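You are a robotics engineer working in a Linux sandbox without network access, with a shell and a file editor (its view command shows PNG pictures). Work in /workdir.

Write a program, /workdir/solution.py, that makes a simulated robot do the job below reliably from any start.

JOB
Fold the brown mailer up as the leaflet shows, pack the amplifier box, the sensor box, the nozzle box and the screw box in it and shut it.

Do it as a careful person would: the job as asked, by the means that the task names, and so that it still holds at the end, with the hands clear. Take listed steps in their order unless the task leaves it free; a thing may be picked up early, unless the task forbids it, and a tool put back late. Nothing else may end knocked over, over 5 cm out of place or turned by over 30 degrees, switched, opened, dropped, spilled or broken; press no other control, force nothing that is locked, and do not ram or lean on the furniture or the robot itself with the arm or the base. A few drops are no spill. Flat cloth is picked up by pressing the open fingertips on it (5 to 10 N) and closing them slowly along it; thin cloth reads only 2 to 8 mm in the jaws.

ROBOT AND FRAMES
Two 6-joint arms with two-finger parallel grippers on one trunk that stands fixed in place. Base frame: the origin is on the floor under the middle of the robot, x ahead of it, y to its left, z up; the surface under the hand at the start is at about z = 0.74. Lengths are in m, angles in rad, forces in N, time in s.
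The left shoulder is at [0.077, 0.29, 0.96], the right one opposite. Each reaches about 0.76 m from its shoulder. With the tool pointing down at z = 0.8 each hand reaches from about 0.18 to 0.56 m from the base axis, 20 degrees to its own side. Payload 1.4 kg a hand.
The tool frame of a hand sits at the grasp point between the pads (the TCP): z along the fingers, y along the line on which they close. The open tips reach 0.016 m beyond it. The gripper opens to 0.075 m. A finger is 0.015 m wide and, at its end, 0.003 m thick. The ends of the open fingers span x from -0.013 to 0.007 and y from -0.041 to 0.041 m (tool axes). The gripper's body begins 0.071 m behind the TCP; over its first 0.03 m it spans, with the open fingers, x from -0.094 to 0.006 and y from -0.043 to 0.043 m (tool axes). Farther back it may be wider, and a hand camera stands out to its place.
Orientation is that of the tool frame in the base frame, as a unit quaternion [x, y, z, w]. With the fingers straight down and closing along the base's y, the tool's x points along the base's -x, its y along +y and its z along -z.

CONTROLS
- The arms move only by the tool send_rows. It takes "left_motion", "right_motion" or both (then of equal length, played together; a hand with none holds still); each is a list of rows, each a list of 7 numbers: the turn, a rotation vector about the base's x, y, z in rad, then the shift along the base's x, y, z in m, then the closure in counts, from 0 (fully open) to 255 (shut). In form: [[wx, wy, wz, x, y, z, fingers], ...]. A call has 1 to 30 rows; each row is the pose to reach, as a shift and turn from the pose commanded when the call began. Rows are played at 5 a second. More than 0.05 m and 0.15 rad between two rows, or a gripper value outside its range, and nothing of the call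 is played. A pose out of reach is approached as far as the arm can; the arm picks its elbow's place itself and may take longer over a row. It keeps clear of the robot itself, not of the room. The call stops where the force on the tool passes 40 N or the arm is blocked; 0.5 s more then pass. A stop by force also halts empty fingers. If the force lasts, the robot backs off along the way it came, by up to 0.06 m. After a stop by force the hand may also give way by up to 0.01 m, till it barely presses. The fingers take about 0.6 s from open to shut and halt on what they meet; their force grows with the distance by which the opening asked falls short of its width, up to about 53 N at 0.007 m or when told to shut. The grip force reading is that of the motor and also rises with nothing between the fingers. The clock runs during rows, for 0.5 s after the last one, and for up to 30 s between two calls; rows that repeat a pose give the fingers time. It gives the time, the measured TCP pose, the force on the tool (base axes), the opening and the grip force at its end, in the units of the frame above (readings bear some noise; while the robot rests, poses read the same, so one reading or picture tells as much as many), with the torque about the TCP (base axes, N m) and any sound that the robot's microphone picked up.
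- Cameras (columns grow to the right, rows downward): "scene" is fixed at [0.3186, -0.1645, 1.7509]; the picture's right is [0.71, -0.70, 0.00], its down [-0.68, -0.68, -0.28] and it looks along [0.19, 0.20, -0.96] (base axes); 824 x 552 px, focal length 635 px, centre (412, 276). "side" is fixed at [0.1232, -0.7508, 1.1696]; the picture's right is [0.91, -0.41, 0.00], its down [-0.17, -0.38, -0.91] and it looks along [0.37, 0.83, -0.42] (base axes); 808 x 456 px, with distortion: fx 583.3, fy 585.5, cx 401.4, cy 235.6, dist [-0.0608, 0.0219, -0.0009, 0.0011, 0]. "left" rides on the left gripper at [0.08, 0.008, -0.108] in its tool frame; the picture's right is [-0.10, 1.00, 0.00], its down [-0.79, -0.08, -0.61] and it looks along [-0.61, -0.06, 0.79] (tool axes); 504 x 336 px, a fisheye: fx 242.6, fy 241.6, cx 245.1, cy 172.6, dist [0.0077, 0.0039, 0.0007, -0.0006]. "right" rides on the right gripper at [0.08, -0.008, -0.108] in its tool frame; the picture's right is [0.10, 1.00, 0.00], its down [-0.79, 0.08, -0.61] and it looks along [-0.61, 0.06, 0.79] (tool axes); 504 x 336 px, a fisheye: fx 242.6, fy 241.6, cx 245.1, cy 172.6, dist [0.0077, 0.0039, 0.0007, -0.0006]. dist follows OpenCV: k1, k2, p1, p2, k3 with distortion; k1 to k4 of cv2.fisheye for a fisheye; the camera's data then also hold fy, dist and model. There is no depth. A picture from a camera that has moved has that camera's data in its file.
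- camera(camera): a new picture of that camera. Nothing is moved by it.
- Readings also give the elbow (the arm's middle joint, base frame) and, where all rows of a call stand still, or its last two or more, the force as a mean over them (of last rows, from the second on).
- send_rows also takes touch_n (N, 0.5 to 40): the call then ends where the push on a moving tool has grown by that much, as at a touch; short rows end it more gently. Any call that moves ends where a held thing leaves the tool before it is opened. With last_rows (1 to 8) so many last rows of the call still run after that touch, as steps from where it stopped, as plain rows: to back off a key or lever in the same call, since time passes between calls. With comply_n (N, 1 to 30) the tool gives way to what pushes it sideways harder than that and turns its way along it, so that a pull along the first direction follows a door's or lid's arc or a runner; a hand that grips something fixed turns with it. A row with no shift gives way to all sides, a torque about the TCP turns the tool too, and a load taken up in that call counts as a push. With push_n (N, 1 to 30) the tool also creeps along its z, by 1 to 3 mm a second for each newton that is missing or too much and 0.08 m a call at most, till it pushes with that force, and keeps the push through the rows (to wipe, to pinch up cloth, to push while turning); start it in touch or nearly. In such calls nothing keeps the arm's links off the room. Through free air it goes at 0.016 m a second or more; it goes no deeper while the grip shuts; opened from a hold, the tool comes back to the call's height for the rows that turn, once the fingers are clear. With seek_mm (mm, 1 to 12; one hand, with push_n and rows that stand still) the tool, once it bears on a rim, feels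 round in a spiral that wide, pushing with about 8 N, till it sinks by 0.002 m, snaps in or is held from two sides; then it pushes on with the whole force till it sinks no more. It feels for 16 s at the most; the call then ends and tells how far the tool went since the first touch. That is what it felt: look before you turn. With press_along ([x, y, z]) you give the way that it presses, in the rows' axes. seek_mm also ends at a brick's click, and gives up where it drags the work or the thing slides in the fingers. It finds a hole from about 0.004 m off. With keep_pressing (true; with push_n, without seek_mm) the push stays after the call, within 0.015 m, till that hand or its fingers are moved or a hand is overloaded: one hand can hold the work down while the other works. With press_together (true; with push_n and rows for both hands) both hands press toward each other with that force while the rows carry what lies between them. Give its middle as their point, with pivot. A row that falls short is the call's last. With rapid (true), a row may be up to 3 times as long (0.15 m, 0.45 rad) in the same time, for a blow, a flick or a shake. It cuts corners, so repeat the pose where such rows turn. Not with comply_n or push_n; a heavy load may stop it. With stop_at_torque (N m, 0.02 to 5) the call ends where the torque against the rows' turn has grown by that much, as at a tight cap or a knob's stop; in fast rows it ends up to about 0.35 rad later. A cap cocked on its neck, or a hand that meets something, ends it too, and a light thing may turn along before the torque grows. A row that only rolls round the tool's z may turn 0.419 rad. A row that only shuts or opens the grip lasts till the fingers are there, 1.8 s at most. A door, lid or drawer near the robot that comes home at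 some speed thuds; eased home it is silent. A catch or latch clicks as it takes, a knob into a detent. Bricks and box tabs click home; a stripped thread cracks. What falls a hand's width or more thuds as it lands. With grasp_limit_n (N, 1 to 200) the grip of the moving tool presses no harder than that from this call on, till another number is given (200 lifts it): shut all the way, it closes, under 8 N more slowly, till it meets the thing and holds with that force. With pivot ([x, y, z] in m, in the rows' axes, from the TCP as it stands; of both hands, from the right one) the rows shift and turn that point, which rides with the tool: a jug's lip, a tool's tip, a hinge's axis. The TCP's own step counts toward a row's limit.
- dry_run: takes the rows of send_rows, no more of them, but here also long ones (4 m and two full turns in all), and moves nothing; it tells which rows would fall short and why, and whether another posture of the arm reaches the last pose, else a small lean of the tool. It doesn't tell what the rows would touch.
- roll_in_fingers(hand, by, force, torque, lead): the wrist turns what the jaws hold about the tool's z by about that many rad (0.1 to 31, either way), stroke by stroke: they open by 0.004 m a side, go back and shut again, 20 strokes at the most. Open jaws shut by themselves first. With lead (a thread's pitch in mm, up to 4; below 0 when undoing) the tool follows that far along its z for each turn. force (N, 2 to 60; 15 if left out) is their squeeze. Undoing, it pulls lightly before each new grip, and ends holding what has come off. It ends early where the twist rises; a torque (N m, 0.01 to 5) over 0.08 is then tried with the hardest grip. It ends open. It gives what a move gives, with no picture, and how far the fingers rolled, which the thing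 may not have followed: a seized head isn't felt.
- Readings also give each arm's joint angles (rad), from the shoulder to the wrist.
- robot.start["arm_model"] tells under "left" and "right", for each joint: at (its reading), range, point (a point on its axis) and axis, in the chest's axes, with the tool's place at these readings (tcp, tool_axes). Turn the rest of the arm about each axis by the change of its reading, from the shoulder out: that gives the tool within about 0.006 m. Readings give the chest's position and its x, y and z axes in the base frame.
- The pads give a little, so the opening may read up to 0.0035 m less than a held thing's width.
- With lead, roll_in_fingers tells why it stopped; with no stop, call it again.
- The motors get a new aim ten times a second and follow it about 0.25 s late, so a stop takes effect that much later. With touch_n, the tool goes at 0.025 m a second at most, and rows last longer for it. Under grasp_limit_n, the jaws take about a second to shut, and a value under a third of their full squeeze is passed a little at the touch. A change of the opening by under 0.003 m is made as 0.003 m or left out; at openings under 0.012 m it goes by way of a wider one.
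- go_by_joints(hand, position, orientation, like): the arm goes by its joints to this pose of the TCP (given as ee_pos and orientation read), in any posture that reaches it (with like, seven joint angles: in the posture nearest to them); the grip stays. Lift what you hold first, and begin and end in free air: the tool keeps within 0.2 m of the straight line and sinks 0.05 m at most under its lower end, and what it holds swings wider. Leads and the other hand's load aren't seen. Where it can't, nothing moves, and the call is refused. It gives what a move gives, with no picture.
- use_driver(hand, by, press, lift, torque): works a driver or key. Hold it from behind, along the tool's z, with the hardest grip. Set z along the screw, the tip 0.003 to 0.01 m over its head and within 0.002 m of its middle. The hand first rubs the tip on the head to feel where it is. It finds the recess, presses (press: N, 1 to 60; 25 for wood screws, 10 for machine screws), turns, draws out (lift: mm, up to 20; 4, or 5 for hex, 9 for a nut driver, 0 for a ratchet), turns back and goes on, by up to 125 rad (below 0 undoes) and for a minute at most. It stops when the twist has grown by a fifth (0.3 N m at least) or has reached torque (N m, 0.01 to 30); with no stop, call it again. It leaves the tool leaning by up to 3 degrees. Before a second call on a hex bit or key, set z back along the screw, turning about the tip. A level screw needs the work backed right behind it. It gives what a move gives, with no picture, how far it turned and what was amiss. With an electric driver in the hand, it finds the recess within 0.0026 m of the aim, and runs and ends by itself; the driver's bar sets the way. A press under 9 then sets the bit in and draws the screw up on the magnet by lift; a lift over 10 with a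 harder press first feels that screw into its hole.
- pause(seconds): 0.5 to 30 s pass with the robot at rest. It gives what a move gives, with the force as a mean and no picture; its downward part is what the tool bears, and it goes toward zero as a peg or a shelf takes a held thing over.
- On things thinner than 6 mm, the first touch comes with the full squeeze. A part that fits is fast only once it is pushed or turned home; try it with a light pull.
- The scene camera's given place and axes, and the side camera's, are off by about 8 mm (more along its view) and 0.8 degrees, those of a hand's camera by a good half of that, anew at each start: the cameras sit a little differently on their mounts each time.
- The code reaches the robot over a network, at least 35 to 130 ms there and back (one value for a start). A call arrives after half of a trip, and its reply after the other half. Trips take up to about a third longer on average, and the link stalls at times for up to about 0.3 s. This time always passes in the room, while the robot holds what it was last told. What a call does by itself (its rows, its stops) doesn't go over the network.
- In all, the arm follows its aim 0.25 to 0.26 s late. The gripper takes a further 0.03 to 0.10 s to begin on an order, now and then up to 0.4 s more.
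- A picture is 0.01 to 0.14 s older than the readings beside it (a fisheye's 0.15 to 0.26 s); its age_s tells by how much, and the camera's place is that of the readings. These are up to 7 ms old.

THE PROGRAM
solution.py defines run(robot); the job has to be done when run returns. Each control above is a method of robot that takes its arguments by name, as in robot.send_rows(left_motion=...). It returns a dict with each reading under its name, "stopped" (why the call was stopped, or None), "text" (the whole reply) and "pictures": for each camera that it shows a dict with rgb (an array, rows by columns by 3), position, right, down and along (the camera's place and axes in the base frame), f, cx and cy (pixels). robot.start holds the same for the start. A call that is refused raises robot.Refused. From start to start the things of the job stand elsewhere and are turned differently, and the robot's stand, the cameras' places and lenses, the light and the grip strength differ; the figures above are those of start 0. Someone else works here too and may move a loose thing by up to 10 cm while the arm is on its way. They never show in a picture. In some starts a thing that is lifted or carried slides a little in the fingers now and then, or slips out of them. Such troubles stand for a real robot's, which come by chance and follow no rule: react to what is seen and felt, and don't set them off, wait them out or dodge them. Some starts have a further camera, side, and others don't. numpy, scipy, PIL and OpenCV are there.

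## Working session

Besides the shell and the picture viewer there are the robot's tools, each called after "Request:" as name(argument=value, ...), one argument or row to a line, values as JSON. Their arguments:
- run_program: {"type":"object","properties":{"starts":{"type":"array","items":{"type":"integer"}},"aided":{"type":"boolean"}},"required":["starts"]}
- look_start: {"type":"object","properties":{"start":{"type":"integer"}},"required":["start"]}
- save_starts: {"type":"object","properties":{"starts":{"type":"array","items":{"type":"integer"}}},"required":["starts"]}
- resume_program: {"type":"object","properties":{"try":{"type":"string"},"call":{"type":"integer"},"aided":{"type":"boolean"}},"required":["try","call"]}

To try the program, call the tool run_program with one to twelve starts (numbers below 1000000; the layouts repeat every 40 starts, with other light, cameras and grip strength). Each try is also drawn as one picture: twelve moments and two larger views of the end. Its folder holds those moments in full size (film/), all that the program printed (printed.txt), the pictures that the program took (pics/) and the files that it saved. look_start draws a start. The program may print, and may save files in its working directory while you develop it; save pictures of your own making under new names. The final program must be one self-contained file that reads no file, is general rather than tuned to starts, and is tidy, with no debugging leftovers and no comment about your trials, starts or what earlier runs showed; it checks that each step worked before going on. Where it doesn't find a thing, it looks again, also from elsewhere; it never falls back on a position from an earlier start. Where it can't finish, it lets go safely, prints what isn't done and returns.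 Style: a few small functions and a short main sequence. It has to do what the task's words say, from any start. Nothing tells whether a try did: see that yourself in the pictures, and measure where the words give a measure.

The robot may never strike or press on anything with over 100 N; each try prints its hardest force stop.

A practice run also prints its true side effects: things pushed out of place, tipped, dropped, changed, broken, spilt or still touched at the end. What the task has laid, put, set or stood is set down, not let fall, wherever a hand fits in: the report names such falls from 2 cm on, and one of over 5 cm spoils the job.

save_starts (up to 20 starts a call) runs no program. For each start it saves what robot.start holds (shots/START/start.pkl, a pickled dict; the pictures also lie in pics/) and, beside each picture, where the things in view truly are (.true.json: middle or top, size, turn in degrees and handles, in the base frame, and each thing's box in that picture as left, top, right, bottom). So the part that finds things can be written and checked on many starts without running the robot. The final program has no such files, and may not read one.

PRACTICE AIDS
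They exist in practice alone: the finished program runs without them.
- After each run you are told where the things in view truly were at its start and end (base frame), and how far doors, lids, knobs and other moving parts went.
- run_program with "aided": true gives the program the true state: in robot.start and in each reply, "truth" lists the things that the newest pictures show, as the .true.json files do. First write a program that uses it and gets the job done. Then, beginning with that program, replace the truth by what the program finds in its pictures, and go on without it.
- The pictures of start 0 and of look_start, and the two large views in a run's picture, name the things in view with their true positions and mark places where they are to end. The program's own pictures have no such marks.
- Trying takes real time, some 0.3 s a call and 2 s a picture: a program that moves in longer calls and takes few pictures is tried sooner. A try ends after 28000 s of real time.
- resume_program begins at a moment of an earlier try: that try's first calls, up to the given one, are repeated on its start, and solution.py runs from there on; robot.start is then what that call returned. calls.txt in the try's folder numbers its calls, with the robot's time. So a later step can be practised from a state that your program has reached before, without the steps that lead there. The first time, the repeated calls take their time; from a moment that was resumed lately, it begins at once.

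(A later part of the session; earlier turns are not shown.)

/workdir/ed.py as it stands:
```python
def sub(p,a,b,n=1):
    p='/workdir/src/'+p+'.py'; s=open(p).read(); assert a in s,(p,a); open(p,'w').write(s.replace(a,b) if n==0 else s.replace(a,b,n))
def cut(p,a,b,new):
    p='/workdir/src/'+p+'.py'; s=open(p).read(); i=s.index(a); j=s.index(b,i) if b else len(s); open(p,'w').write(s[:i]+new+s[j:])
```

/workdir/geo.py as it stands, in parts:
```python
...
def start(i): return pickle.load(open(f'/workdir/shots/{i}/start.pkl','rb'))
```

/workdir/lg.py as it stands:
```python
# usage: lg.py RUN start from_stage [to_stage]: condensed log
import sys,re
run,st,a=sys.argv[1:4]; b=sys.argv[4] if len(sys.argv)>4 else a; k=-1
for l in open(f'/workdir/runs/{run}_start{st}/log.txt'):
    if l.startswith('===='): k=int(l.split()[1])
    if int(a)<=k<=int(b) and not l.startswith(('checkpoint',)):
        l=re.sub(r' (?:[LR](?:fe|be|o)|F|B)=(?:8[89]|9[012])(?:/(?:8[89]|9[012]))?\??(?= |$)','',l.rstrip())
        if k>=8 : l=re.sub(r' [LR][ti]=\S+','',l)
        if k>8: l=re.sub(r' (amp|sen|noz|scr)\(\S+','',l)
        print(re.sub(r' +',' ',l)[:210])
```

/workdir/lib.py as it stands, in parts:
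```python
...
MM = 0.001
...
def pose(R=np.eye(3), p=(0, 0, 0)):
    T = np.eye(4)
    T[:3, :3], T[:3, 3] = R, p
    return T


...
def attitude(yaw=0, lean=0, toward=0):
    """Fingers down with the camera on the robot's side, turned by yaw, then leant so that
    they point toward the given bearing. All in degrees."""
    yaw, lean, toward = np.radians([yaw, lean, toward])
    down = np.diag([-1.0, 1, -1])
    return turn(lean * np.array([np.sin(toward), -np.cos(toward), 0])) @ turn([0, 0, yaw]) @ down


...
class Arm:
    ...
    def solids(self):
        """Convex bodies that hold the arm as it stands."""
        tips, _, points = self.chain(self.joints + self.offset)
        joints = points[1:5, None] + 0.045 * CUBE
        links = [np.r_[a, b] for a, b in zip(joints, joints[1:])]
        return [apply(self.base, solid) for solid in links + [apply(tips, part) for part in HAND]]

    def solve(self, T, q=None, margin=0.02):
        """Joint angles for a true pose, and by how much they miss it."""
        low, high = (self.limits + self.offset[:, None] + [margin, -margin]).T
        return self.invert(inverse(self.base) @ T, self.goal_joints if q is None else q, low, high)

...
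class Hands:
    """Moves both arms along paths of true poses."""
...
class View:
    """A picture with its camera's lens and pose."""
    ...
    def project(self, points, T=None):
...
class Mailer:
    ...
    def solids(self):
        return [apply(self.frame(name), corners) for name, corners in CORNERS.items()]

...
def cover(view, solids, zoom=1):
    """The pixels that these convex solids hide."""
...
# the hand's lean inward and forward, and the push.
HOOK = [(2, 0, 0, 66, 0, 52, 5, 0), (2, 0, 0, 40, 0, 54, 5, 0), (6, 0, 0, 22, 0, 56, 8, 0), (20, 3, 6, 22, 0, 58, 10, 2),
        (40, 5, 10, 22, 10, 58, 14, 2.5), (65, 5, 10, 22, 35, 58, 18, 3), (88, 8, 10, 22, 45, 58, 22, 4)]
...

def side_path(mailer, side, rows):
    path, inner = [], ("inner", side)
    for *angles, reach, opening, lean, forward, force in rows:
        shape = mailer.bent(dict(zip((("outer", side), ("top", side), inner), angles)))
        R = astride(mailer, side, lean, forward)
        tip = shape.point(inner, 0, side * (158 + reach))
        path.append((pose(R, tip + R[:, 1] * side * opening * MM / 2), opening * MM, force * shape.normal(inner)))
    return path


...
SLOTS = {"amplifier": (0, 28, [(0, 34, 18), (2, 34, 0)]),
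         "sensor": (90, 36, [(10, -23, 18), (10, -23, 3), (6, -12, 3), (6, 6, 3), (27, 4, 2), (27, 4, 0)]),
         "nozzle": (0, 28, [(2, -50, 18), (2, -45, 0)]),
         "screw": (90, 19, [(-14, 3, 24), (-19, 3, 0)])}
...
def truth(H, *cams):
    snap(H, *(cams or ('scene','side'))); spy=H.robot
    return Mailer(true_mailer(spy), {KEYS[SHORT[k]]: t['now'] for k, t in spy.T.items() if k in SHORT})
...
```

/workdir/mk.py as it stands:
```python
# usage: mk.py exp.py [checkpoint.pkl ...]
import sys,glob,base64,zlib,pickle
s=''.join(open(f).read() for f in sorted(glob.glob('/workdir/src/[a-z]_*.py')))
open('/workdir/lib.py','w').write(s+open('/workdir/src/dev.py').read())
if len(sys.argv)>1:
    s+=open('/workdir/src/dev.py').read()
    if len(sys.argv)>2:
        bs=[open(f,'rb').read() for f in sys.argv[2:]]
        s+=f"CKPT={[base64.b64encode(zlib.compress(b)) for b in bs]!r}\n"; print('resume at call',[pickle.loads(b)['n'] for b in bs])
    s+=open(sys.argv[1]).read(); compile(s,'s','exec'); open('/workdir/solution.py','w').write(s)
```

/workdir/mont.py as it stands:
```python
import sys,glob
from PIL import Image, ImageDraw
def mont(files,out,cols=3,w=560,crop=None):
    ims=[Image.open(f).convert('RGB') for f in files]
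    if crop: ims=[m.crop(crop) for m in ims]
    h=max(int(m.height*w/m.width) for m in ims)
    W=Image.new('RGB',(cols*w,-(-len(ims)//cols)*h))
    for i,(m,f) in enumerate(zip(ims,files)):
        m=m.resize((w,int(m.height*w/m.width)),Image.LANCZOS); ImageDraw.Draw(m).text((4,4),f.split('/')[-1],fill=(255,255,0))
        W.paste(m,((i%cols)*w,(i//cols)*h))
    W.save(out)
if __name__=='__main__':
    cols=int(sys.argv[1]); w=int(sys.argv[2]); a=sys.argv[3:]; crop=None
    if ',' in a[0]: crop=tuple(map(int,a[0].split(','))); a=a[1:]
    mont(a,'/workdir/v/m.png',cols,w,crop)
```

```bash
cd /workdir
python3 - <<'E'
from ed import *
cut('h_sides','HOOK = [','def side_path','''HOOK = [(2, 0, 0, 66, 0, 52, 5, 0), (2, 0, 0, 40, 0, 54, 5, 0), (6, 0, 0, 18, 0, 56, 8, 0), (20, 3, 6, 18, 0, 58, 10, 2),
        (40, 5, 10, 18, 10, 58, 14, 2.5), (65, 5, 10, 18, 35, 58, 18, 3), (88, 8, 10, 18, 45, 58, 22, 4)]
TUCK = [(90, 25, 12, 18, 45, 56, 24, 8), (90, 50, 12, 18, 45, 48, 26, 8.5), (90, 75, 12, 18, 45, 35, 26, 9),
        (90, 95, 15, 19, 45, 22, 26, 9.5), (90, 92, 45, 24, 42, 8, 30, 5.5)]


''')
E
cat src/i_pack.py; python3 lg.py 085 3 0 | head -20;  python3 lg.py 085 5 10 | head; python3 lg.py 085 8 10; cat t.py
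```

```text
# ---------------------------------------------------------------- the small boxes

# For each box: how it is turned in the hand, the hand's lean, and its way in as u, v and height in mm.
# On its way the sensor box pushes the amplifier box aside.
SLOTS = {"amplifier": (0, 28, [(0, 34, 18), (2, 34, 0)]),
         "sensor": (90, 36, [(10, -23, 18), (10, -23, 3), (6, -12, 3), (6, 6, 3), (27, 4, 2), (27, 4, 0)]),
         "nozzle": (0, 28, [(2, -50, 18), (2, -45, 0)]),
         "screw": (90, 19, [(-14, 3, 24), (-19, 3, 0)])}
GRIP_HEIGHT = 3


def by_joints(arm, T, start=None):
    """Waypoints for a long way through free air, on which no joint winds up against its stop."""
    first, last = arm.solve(arm.goal if start is None else start)[0], arm.solve(T, arm.home)[0]
    ends = [arm.forward(q) for q in (first, last)]
    shares = np.linspace(0, 1, 2 + int(np.abs(last - first).max() / 0.3))[1:-1]
    return [pose(arm.forward(first + t * (last - first))[:3, :3], between(*ends, t)[:3, 3]) for t in shares] + [T]


def reaches(arm, T, margin):
    near = np.linalg.norm(apply(T, [-0.044, 0, -0.18]) - arm.points[1]) < 0.57 - 0.15 * margin
    return near and all(reach_margin(arm, above(T, height)) > margin for height in (0, 80))


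def hold(turned_by, lean):
    """A hand's pose in a box's frame."""
    return at(turned(np.eye(4), turned_by), 0, 0, GRIP_HEIGHT, 0, lean, 0)


def span(name, turned_by):
    return MM * SIZES[name][turned_by % 180 == 0]


def packing_holds(name):
    turned_by, lean, _ = SLOTS[name]
    return [(turned_by + flip, lean) for flip in (0, 180)]


def any_holds(name):
    turns = [SLOTS[name][0] + by for by in (0, 180, 90, 270) if span(name, SLOTS[name][0] + by) < 0.06]
    return [(turned_by, lean) for lean in (28, 10, 45, 56) for turned_by in turns]


def grips(hands, box, holds, skews=(0,), margins=(0.15,)):
    """The arms that reach a box with one of these holds, the nearer one first. A box that is
    taken askew turns straight between the fingers."""
    arms = sorted(hands.both, key=lambda arm: -arm.side * box[1, 3])
    for skew, margin, arm, held in product(skews, margins, arms, holds):
        if reaches(arm, turned(box, skew) @ hold(*held), margin):
            yield arm, held, turned(box, skew) @ hold(*held)


def holds(arm, width):
    return abs(arm.width - width) < 0.005


def take_box(hands, eye, arm, name, box, grip, width):
    """Pick a box up, if it is still there when the hand arrives."""
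    hands.travel({arm: [(arm.goal, min(OPEN, width + 0.03))] + by_joints(arm, above(grip, 80)) + [above(grip, 45)]})
    score, seen = find_box(eye.view(arm), name, box[:2, 3] - 0.02, box[:2, 3] + 0.02)
    print('   hand sees', name, '%.2f' % score, (seen[:2, 3] - box[:2, 3]) / MM)
    if score < 0.45 or gap(seen, box)[0] > 0.014:
        return False
    grip = shifted(grip, 0.35 * (seen - box)[:3, 3])
    hands.move({arm: [above(grip, 30), above(grip, 20), above(grip, 10), above(grip, 4), grip]})
    hands.move({arm: [SHUT, grip, grip, grip]}, grasp_limit_n=22)
    return holds(arm, width) and not hands.move({arm: [above(grip, 80)]}, carrying=True)


def put_box(hands, arm, width, way, via=()):
    """Carry a box to the beginning of a way down, follow that and let go."""
    for T in (*via, above(way[0], 62)):
        if hands.travel({arm: by_joints(arm, T)}, carrying=True) or not holds(arm, width):
            return False
    if (hands.move({arm: [above(way[0], 25)]}, speed=0.1, carrying=True)
            or hands.move({arm: [*way, 1.5 * DOWN]}, speed=0.045, carrying=True)):
        return False
    arm.opening = arm.width - 0.002
    hands.move({arm: [width + 0.005, (way[-1], SLACK), above(way[-1], 14), above(way[-1], 85)]}, grasp_limit_n=200)
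    return True


def straight_down(T):
    return [above(T, 18), T]


def move_box(hands, eye, arm, name, box, grip, width, way, via=()):
    """Take a box and put it down elsewhere. If the way is barred, it goes back to where it was."""
    done = take_box(hands, eye, arm, name, box, grip, width) and put_box(hands, arm, width, way, via)
    if not done and arm.opening == SHUT and holds(arm, width):
        put_box(hands, arm, width, straight_down(grip), [above(arm.goal, 60)])
    lifted = above(arm.goal, max(0.0, TABLE + 0.09 - arm.goal[2, 3]) / MM)
    hands.move({arm: [min(OPEN, width + 0.01), lifted]}, grasp_limit_n=200)
    if done and via:
        hands.travel({arm: list(via)})
    park(hands, arm)
    return done


def outline(place, corners):
    return apply(place, np.c_[corners, np.zeros(len(corners))])[:, :2]


def rectangle(place, first, last, half):
    return outline(place, MM * np.array([(first, half), (last, half), (last, -half), (first, -half)]))


def busy_zones(blank, sideways, upright):
    """The parts of the table over which the mailer or the hands pass while it is folded."""
    zones = [outline(pose(between(blank, sideways, t)[:3, :3], between(blank, sideways, min(1, t + ahead))[:3, 3]), OUTLINE)
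             for t in np.linspace(0, 1, 10) for ahead in (0, 0.3)]
    zones += [rectangle(between(sideways, upright, t), -90, 90, 220) for t in np.linspace(0, 1, 5)]
    return zones + [rectangle(sideways, -200, 340, 55), rectangle(upright, -70, 70, 320), rectangle(upright, 0, 300, 150)]


def room(zones, point):
    return -max(within(zone, point) for zone in zones)


def radius(name):
    return MM * np.hypot(*SIZES[name]) / 2


def parking_places(eye, zones, name, boxes):
    """Spots on the table that are clear of the zones and of the other boxes, the best first."""
    low, high = eye.table
    middle = flat(high[0], (low[1] + high[1]) / 2, 0)
    zones = zones + [rectangle(middle, -20, 300, 200)]
    spots = []
    for spot in product(np.arange(low[0] + 0.06, high[0] + 0.1, 0.02), np.arange(low[1] + 0.055, high[1] - 0.05, 0.02)):
        free = min([room(zones, np.array(spot))] + [np.linalg.norm(box[:2, 3] - spot) - radius(other) - 0.01
                                                   for other, box in boxes.items() if other != name]) - radius(name)
        if free > -0.02:
            spots.append((0.05 * np.linalg.norm(boxes[name][:2, 3] - spot) - min(free, 0.02), spot))
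    return [spot for _, spot in sorted(spots)]


def set_aside(hands, eye, zones, name, boxes):
    """Move a box to a spot outside the zones, from where it can be packed."""
    options = list(islice(grips(hands, boxes[name], any_holds(name), (0, 15, -15, 30, -30), (0.12, 0.05)), 4))
    for spot in parking_places(eye, zones, name, boxes):
        for (arm, held, grip), yaw in product(options, (0, 40, -40)):
            box = flat(*spot, np.radians(yaw - held[0]))
            if (arm.side * spot[1] > -0.15 and reaches(arm, box @ hold(*held), 0.12)
                    and any(grips(hands, box, packing_holds(name), margins=(0.2,)))):
                print('park', name, arm.name, np.array(spot) / MM)
                return move_box(hands, eye, arm, name, boxes[name], grip, span(name, held[0]),
                                straight_down(box @ hold(*held)))
    raise Failed(f"there is no place for the {name} box")


def in_the_way(hands, zones, boxes):
    return [name for name, box in boxes.items() if room(zones, box[:2, 3]) < radius(name)
            or not any(grips(hands, box, packing_holds(name)))]


def stow(hands, eye, mailer, name, box):
    """Put a box in its place in the mailer, or first to where the hand can take it as it has to."""
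    for arm, held, grip in grips(hands, box, packing_holds(name), (0, 15, -15), (0.15, 0.06)):
        way = [at(mailer.place, u, v, CARD / MM + GRIP_HEIGHT + height, 0, held[1], 0) for u, v, height in SLOTS[name][2]]
        via = pose(way[0][:3, :3], apply(mailer.place, [-0.015, 0.23 * arm.side, 0.1]))
        return move_box(hands, eye, arm, name, box, grip, span(name, held[0]), way, [via])
    others = list(SLOTS)[list(SLOTS).index(name):]
    set_aside(hands, eye, [rectangle(mailer.place, -100, 300, 170)], name, eye.boxes(others) | {name: box})
    return False
==== 0 make_room t 44 real 203
 box screw 0.79 [ 579.2 -230.6]
 box amplifier 0.87 [529.2 353.4]
 box sensor 0.59 [ 582.2 -234.6]
 box nozzle 0.80 [ 447.2 -181.6]
 box sensor 0.49 [492.2 89.4]
 box sensor 0.63 [410.2 363.4]
park nozzle right [ 656.2 -271.6]
 hand sees nozzle 0.83 [-3. -1.]
 box screw 0.79 [ 579.2 -230.6]
 box amplifier 0.87 [529.2 353.4]
 box sensor 0.59 [ 581.2 -234.6]
 box nozzle 0.80 [ 490.2 -233.6]
 box sensor 0.64 [ 575.2 -229.6]
park nozzle right [ 656.2 -271.6]
 hand sees nozzle 0.76 [-6. 3.]
 box screw 0.78 [ 579.2 -230.6]
 box amplifier 0.87 [529.2 353.4]
 box sensor 0.56 [ 580.2 -233.6]
 box nozzle 0.80 [ 657.2 -269.6]
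==== 10 shut t 869 real 1222
[326] wrenched: Lw=90 lid=-28 flap=50 Rw=90 | ([0.437, -0.001, 0.741], -5.0, 0)
 left tip [127.2 30.7 153.9] goal [119.3 34. 144.6] F [-0.5 -2.5 4.5] w 5.0 g 57.3 rot 45.4
 right tip [-45.6 -53.5 41.8] goal [-43.7 -51. 47. ] F [ 1.8 1.3 12.9] w 2.4 g 57.0 rot 1.8
 STOP 329 send_rows stopped in row 14 (left hand): the force on the tool passed its limit at 40
[330] V: Lw=90 lid=3 flap=22 Rw=90 | ([0.436, 0.002, 0.743], -4.0, 1)
 right tip [-44.2 -52. 45.8] goal [-43.3 -53.1 47. ] F [-0.4 0.1 -0.2] w 2.4 g 56.5 rot 1.4
[333] in: Lw=90 lid=44 flap=24 Rw=90 | ([0.444, -0.01, 0.741], -3.0, 0)
 left tip [-9.1 33.5 91.5] goal [-22.6 36.9 72.2] F [-1.9 3.9 10.8] w 60.3 g 2.0 rot 3.6
[335] shut: Lw=90 lid=78 flap=-55 Rw=90 | ([0.442, -0.011, 0.741], -2.0, 0)
==== 10 shut t 894 real 1225
[356] wrenched: Lw=89 lid=-38 flap=101 Rw=90? | ([0.426, 0.005, 0.741], 4.0, 0)
 left tip [112.4 42.1 143. ] goal [109.5 36.4 144.6] F [-0.3 -2.1 6.8] w 2.1 g 50.6 rot 1.2
 right tip [-57.3 -48.5 42.7] goal [-54.9 -45.9 47. ] F [ 1.4 -0.6 15. ] w 2.3 g 51.0 rot 0.8
[360] V: Lw=89 lid=36 flap=107 Rw=90 | ([0.426, 0.005, 0.741], 4.0, 0)
 left tip [ -2. 35.8 127.7] goal [ 6.7 32.6 125.3] F [ 4.4 -2.1 4.3] w 38.6 g 1.5 rot 2.2
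 right tip [-57.3 -48.2 42.9] goal [-54.9 -45.9 47. ] F [ 0.5 -0.3 16.7] w 2.3 g 51.2 rot 0.6
[363] in: Lw=89 lid=84 flap=69 Rw=90 | ([0.438, 0.011, 0.741], 3.0, 0)
 left tip [-52.5 36.1 57.9] goal [-38.9 26.5 72.2] F [-1.5 1.2 10.8] w 38.6 g 0.9 rot 3.8
[365] shut: Lw=89 lid=87 flap=39 Rw=90 | ([0.438, 0.011, 0.741], 3.0, 0)
 left tip [-65.8 35.4 62.2] goal [-58.4 26. 61. ] F [-3.3 2.1 16.9] w 58.8 g 0.0 rot 2.3
[369] SEE q0.97 [428.9 12.6] 4.0 err [-10.1 2.6] 1.0 B=84/91? lid=90/81? flap=90/47? Lw=90/89 Rw=90/90
from refit import *
import lib,time
print=say
TB=pickle.load(open('tables.pkl','rb'))
class E: pass
def fake(hands, eye, arm, name, box, grip, width, way, via=()):
    lib._last=(arm,grip,way[-1]); return True
lib.move_box=fake
for i in range(30):
    st=geo.start(i); T=geo.truth(i)
    class R: start=st
    H=Hands(R); b=T['brown mailer']; blank=flat(*b['centre'][:2],np.radians(b['yaw']+90))
    e=E(); e.table=TB[i]; P=work_places(e,blank); zones=busy_zones(blank,*P)
    boxes={n:flat(*T[n+' box']['centre'][:2],np.radians(T[n+' box']['yaw'])) for n in SLOTS if n+' box' in T}
    out=f'{i} looks {[len(list(look_poses(a,blank))) for a in H.both]}'; t0=time.time()
    for n in in_the_way(H,zones,boxes):
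        try:
            set_aside(H,e,zones,n,boxes); arm,grip,goal=lib._last; boxes[n]=goal@inverse(grip)@boxes[n]
            out+=f' {n[:3]}:{arm.name[0]}({boxes[n][0,3]/MM:.0f},{boxes[n][1,3]/MM:.0f}|{(room(zones,boxes[n][:2,3])-radius(n))/MM:.0f})'
        except Failed as x: out+=f' {n[:3]}:FAIL'
    print(out,'%.0fs'%(time.time()-t0))
```

```bash
cd /workdir; ls runs/085_start3/pics | grep -n scene | head -5; ls runs/085_start3/pics | tail -22 | grep png | tr '\n' ' '; f=$(ls runs/085_start3/pics/*scene.png | tail -1); l=$(ls runs/085_start3/pics/*left.png | tail -1); python3 mont.py 2 700 $f $l
```

```text
5:000_scene.json
6:000_scene.png
9:003_scene.json
10:003_scene.png
61:066_scene.json
066_scene.png 067_scene.png 070_left.png 074_right.png 078_right.png 084_scene.png 087_left.png 091_right.png 103_scene.png 105_left.png 109_right.png 
```

View /workdir/v/m.png

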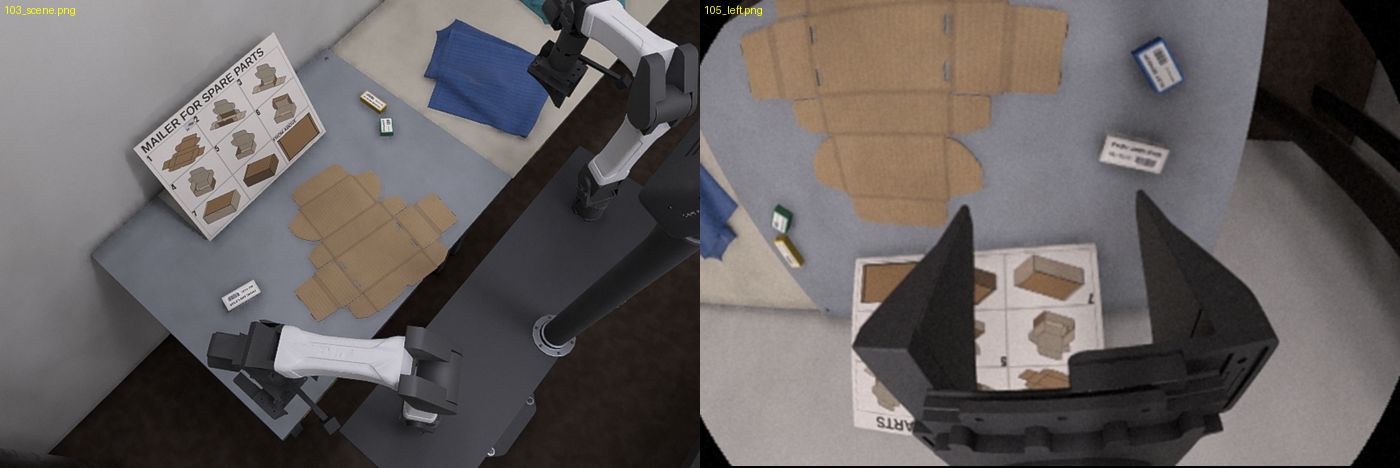

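```bash
cd /workdir; cat > t7.py <<'E'
from refit import *
print=say
for p in ([.24,.44,.95],[.16,.5,.95],[.1,.53,.95],[.06,.55,.95],[.16,.5,.9]):
    n=0;tot=0;m=9;cams=[]
    for i in range(30):
        st=geo.start(i); T=geo.truth(i)
        class R: start=st
        H=Hands(R); v=View(st['pictures']['scene']); cams.append(v.T[:3,3])
        for a in H.both:
            P=pose(attitude(),np.array(p)*[1,a.side,1]); a.joints=a.solve(P,a.home)[0]; m=min(m,np.min(a.joints-a.limits[:,0]),np.min(a.limits[:,1]-a.joints))
        c=cover(v,[s for a in H.both for s in a.solids()])
        for k in SLOTS:
            if k+' box' in T:
                x,y=np.int32(v.project(np.array(T[k+' box']['centre']))); tot+=1; n+=bool(c[y-8:y+9,x-8:x+9].any())
    print(p,n,tot,m,np.degrees(a.joints))
print(np.min(cams,0)/MM,np.max(cams,0)/MM)
E
python3 t7.py
```

```text
[0.24, 0.44, 0.95] 3 120 0.2741553271292507 [-32.   -1.6 109.4  72.2  90.  -32. ]
[0.16, 0.5, 0.95] 0 120 0.2697740643816473 [-54.3  -5.5 113.   72.5  90.  -54.3]
[0.1, 0.53, 0.95] 0 120 0.2691578529312617 [-70.   -5.8 113.4  72.5  90.  -70. ]
[0.06, 0.55, 0.95] 0 120 0.27220764294648236 [-80.   -3.9 111.6  72.3  90.  -80.1]
[0.16, 0.5, 0.9] 0 120 0.4738443471454459 [-54.3  -3.6 122.9  60.8  90.  -54.3]
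[ -31.4 -374.  1657.6] [ 659.6  502.4 2148.2]
```

```bash
cd /workdir; python3 lg.py 085 2 3 | head -12; python3 lg.py 085 8 3 | head -14; ls runs/085_start2/*.jpg | tail -2; ls runs/085_start2/pics/*scene.png | tail -1; python3 mont.py 2 700 $(ls runs/085_start2/pics/*scene.png | tail -1) $(ls runs/085_start2/*.jpg | tail -1)
```

```text
==== 3 raise_front t 300 real 498
[137] lifted: Rbe=-45 B=84 lid=-24 Lbe=-45 flap=-2 | ([0.434, 0.048, 0.798], -87.0, 15)
[140] propped: F=1 Rbe=-45? B=94 lid=-22 Lbe=-45? flap=-2 | ([0.434, 0.043, 0.746], -88.0, 5)
Traceback (most recent call last):
 File "solution.py", line 1761, in run
 m=STEPS[k](H,eye,m)
 File "solution.py", line 1546, in raise_front
 fold_front(hands, Mailer(mailer.place, shape),
 ~~~~~~~~~~^^^^^^^^^^^^^^^^^^^^^^^^^^^^^^^^^^^^
 File "solution.py", line 1053, in fold_front
==== 3 raise_front t 287 real 487
[143] lifted: F=1 Lbe=-45 B=84 lid=-24 flap=-2 Rbe=-45 | ([0.432, -0.048, 0.796], 88.0, 15)
[146] propped: F=1 Lbe=-45? B=94 lid=-22 flap=-2 Rbe=-45? | ([0.433, -0.044, 0.747], 88.0, 6)
[147] SEE q0.99 [431.5 -41. ] 88.8 err [-1.5 3. ] 0.8 F=10/1 B=90/94 lid=-22/-22 Lbe=-46/-45? Rbe=-44/-45?
[150] held: F=11 Lbe=-45 B=93 lid=-22 flap=-2? Rbe=-45 | ([0.433, -0.043, 0.741], 88.0, 0)
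 left tip [10.2 18.8 -1.1] goal [10.8 11.7 4. ] F [-2.9 -1.8 19.9] w 0.0 g 36.4 rot 0.8
[151] SEE q0.98 [430. -39.8] 88.8 err [-3. 3.2] 0.8 F=10/11 B=95/93 lid=-23/-22 Lfe=9/0 Lbe=-44/-45 Rbe=-44/-45
[153] 130: Lfe=-6 F=138 Lbe=-45 B=93 Rfe=-6 lid=-22 flap=-2? Rbe=-45? | ([0.433, -0.042, 0.741], 89.0, 0)
 left tip [ 9.8 17.6 -0.6] goal [10. 11.5 4. ] F [-2.3 -1.1 20.7] w 0.0 g 36.6 rot 0.6
 right tip [-24.7 -20.6 19.4] goal [-18.2 -26.9 32.8] F [-4.8 3.3 11.8] w 0.0 g 38.7 rot 2.3
[157] flat: Lfe=-69 F=160 Lbe=-45? B=93 Rfe=-69 lid=-22 flap=-2 Rbe=-45 | ([0.431, -0.033, 0.741], 90.0, 0)
 right tip [-24.6 -20.4 15.7] goal [-19.4 -28.8 30.5] F [-3.9 2.5 21.9] w 0.0 g 38.8 rot 2.1
[161] SEE q0.98 [428.2 -20.9] 91.7 err [-1.8 3.1] 0.7 F=94/94? lid=-20/-22 Lfe=-34/-33 Rfe=-34/-33? Lbe=-46/-45 Rbe=-44/-45?
runs/085_start2/s136_side.jpg
runs/085_start2/s139_side.jpg
runs/085_start2/pics/164_scene.png
```

View /workdir/v/m.png

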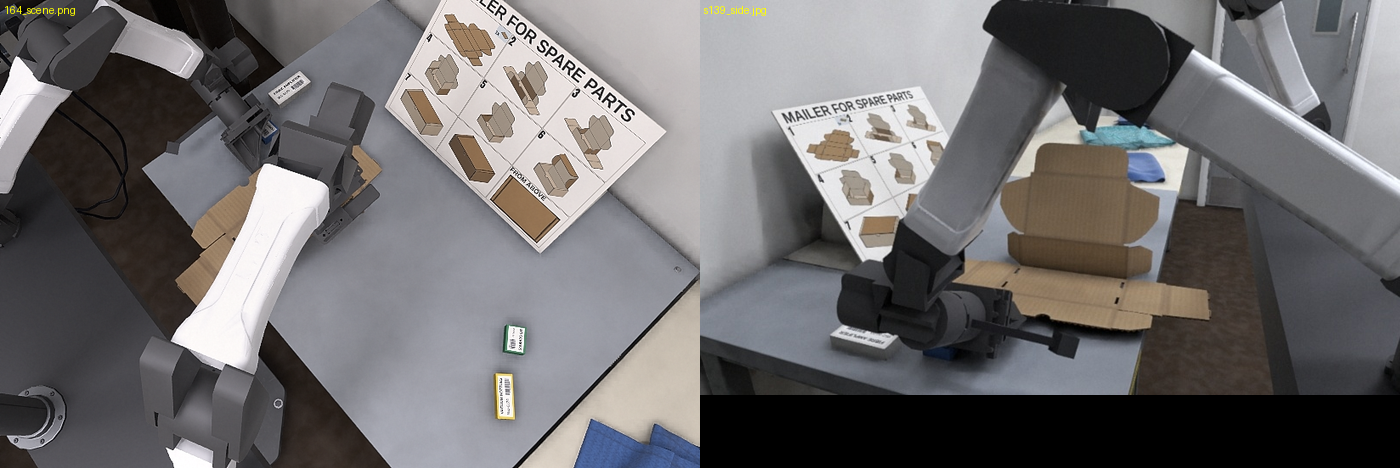

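```bash
cd /workdir; for s in 0 1 4 5 6 8; do python3 lg.py 085 $s 2 3 | grep -E "flat|SEE|held|propped" | sed -E 's/ (L|R)(fe|be)=[^ ]+//g' | awk 'NR>=2' | sed -E 's/^(\[[0-9]+\] [a-zA-Z]+).*\| /\1 /; s/ F=.*//; s/ B=.*//' | head -6 | tr '\n' ';' | cut -c1-330; echo; done
```

```text
[130] SEE q0.99 [431.7 -49.5] 86.8 err [ 0.7 -15.5] -2.2;[136] propped ([0.434, -0.014, 0.745], 90.0, 4);[137] SEE q0.99 [434.8 -29.7] 87.6 err [ 0.8 -15.7] -2.4;[140] held ([0.434, -0.012, 0.741], 90.0, 0);[141] SEE q0.98 [434.9 -27.7] 87.8 err [ 0.9 -15.7] -2.2;[147] flat ([0.434, -0.003, 0.741], 91.0, 0);

[133] SEE q0.96 [379.5 -57.5] 87.3 err [-3.5 -2.5] -0.7;[139] propped ([0.385, -0.042, 0.748], 88.0, 6);[140] SEE q0.99 [381.5 -44.3] 87.8 err [-3.5 -2.3] -0.2;[143] held ([0.385, -0.041, 0.741], 88.0, 0);[144] SEE q0.98 [381.5 -43. ] 87.8 err [-3.5 -2. ] -0.2;[150] flat ([0.384, -0.033, 0.741], 90.0, 0);

[134] SEE q0.96 [444.9 -56. ] 88.8 err [10.9 -1. ] -0.2;[140] propped ([0.436, -0.033, 0.745], 90.0, 4);[141] SEE q0.98 [447.3 -34.1] 90.2 err [11.3 -1.1] 0.2;[144] held ([0.436, -0.032, 0.741], 90.0, 0);[145] SEE q0.98 [446. -32.8] 90.2 err [10. -0.8] 0.2;[151] flat ([0.437, -0.029, 0.741], 92.0, 0);

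[122] SEE q0.96 [442.8 -56.1] 88.8 err [ 8.8 -4.1] -0.2;[128] propped ([0.434, -0.034, 0.746], 90.0, 5);[129] SEE q0.98 [443.6 -38.1] 89.3 err [ 9.6 -4.1] -0.7;[132] held ([0.433, -0.032, 0.741], 90.0, 0);[133] SEE q0.97 [443. -36.8] 89.6 err [10. -4.8] -0.4;[139] flat ([0.434, -0.031, 0.741], 90.0, 0);

[130] SEE q0.96 [440.8 56.3] -87.1 err [-3.2 2.3] 0.9;[136] propped ([0.447, 0.041, 0.748], -88.0, 6);[137] SEE q0.98 [444.7 43.8] -87.4 err [-2.3 2.8] 0.6;[140] held ([0.447, 0.04, 0.741], -88.0, 0);[141] SEE q0.89 [442.8 42. ] -87.4 err [-4.2 2. ] 0.6;[147] flat ([0.445, 0.03, 0.741], -90.0, 0);

[140] SEE q0.99 [429. -55.4] 87.9 err [-2. 2.6] 0.9;[146] propped ([0.433, -0.044, 0.747], 88.0, 6);[147] SEE q0.99 [431.5 -41. ] 88.8 err [-1.5 3. ] 0.8;[150] held ([0.433, -0.043, 0.741], 88.0, 0);[151] SEE q0.98 [430. -39.8] 88.8 err [-3. 3.2] 0.8;[157] flat ([0.431, -0.033, 0.741], 90.0, 0);
```

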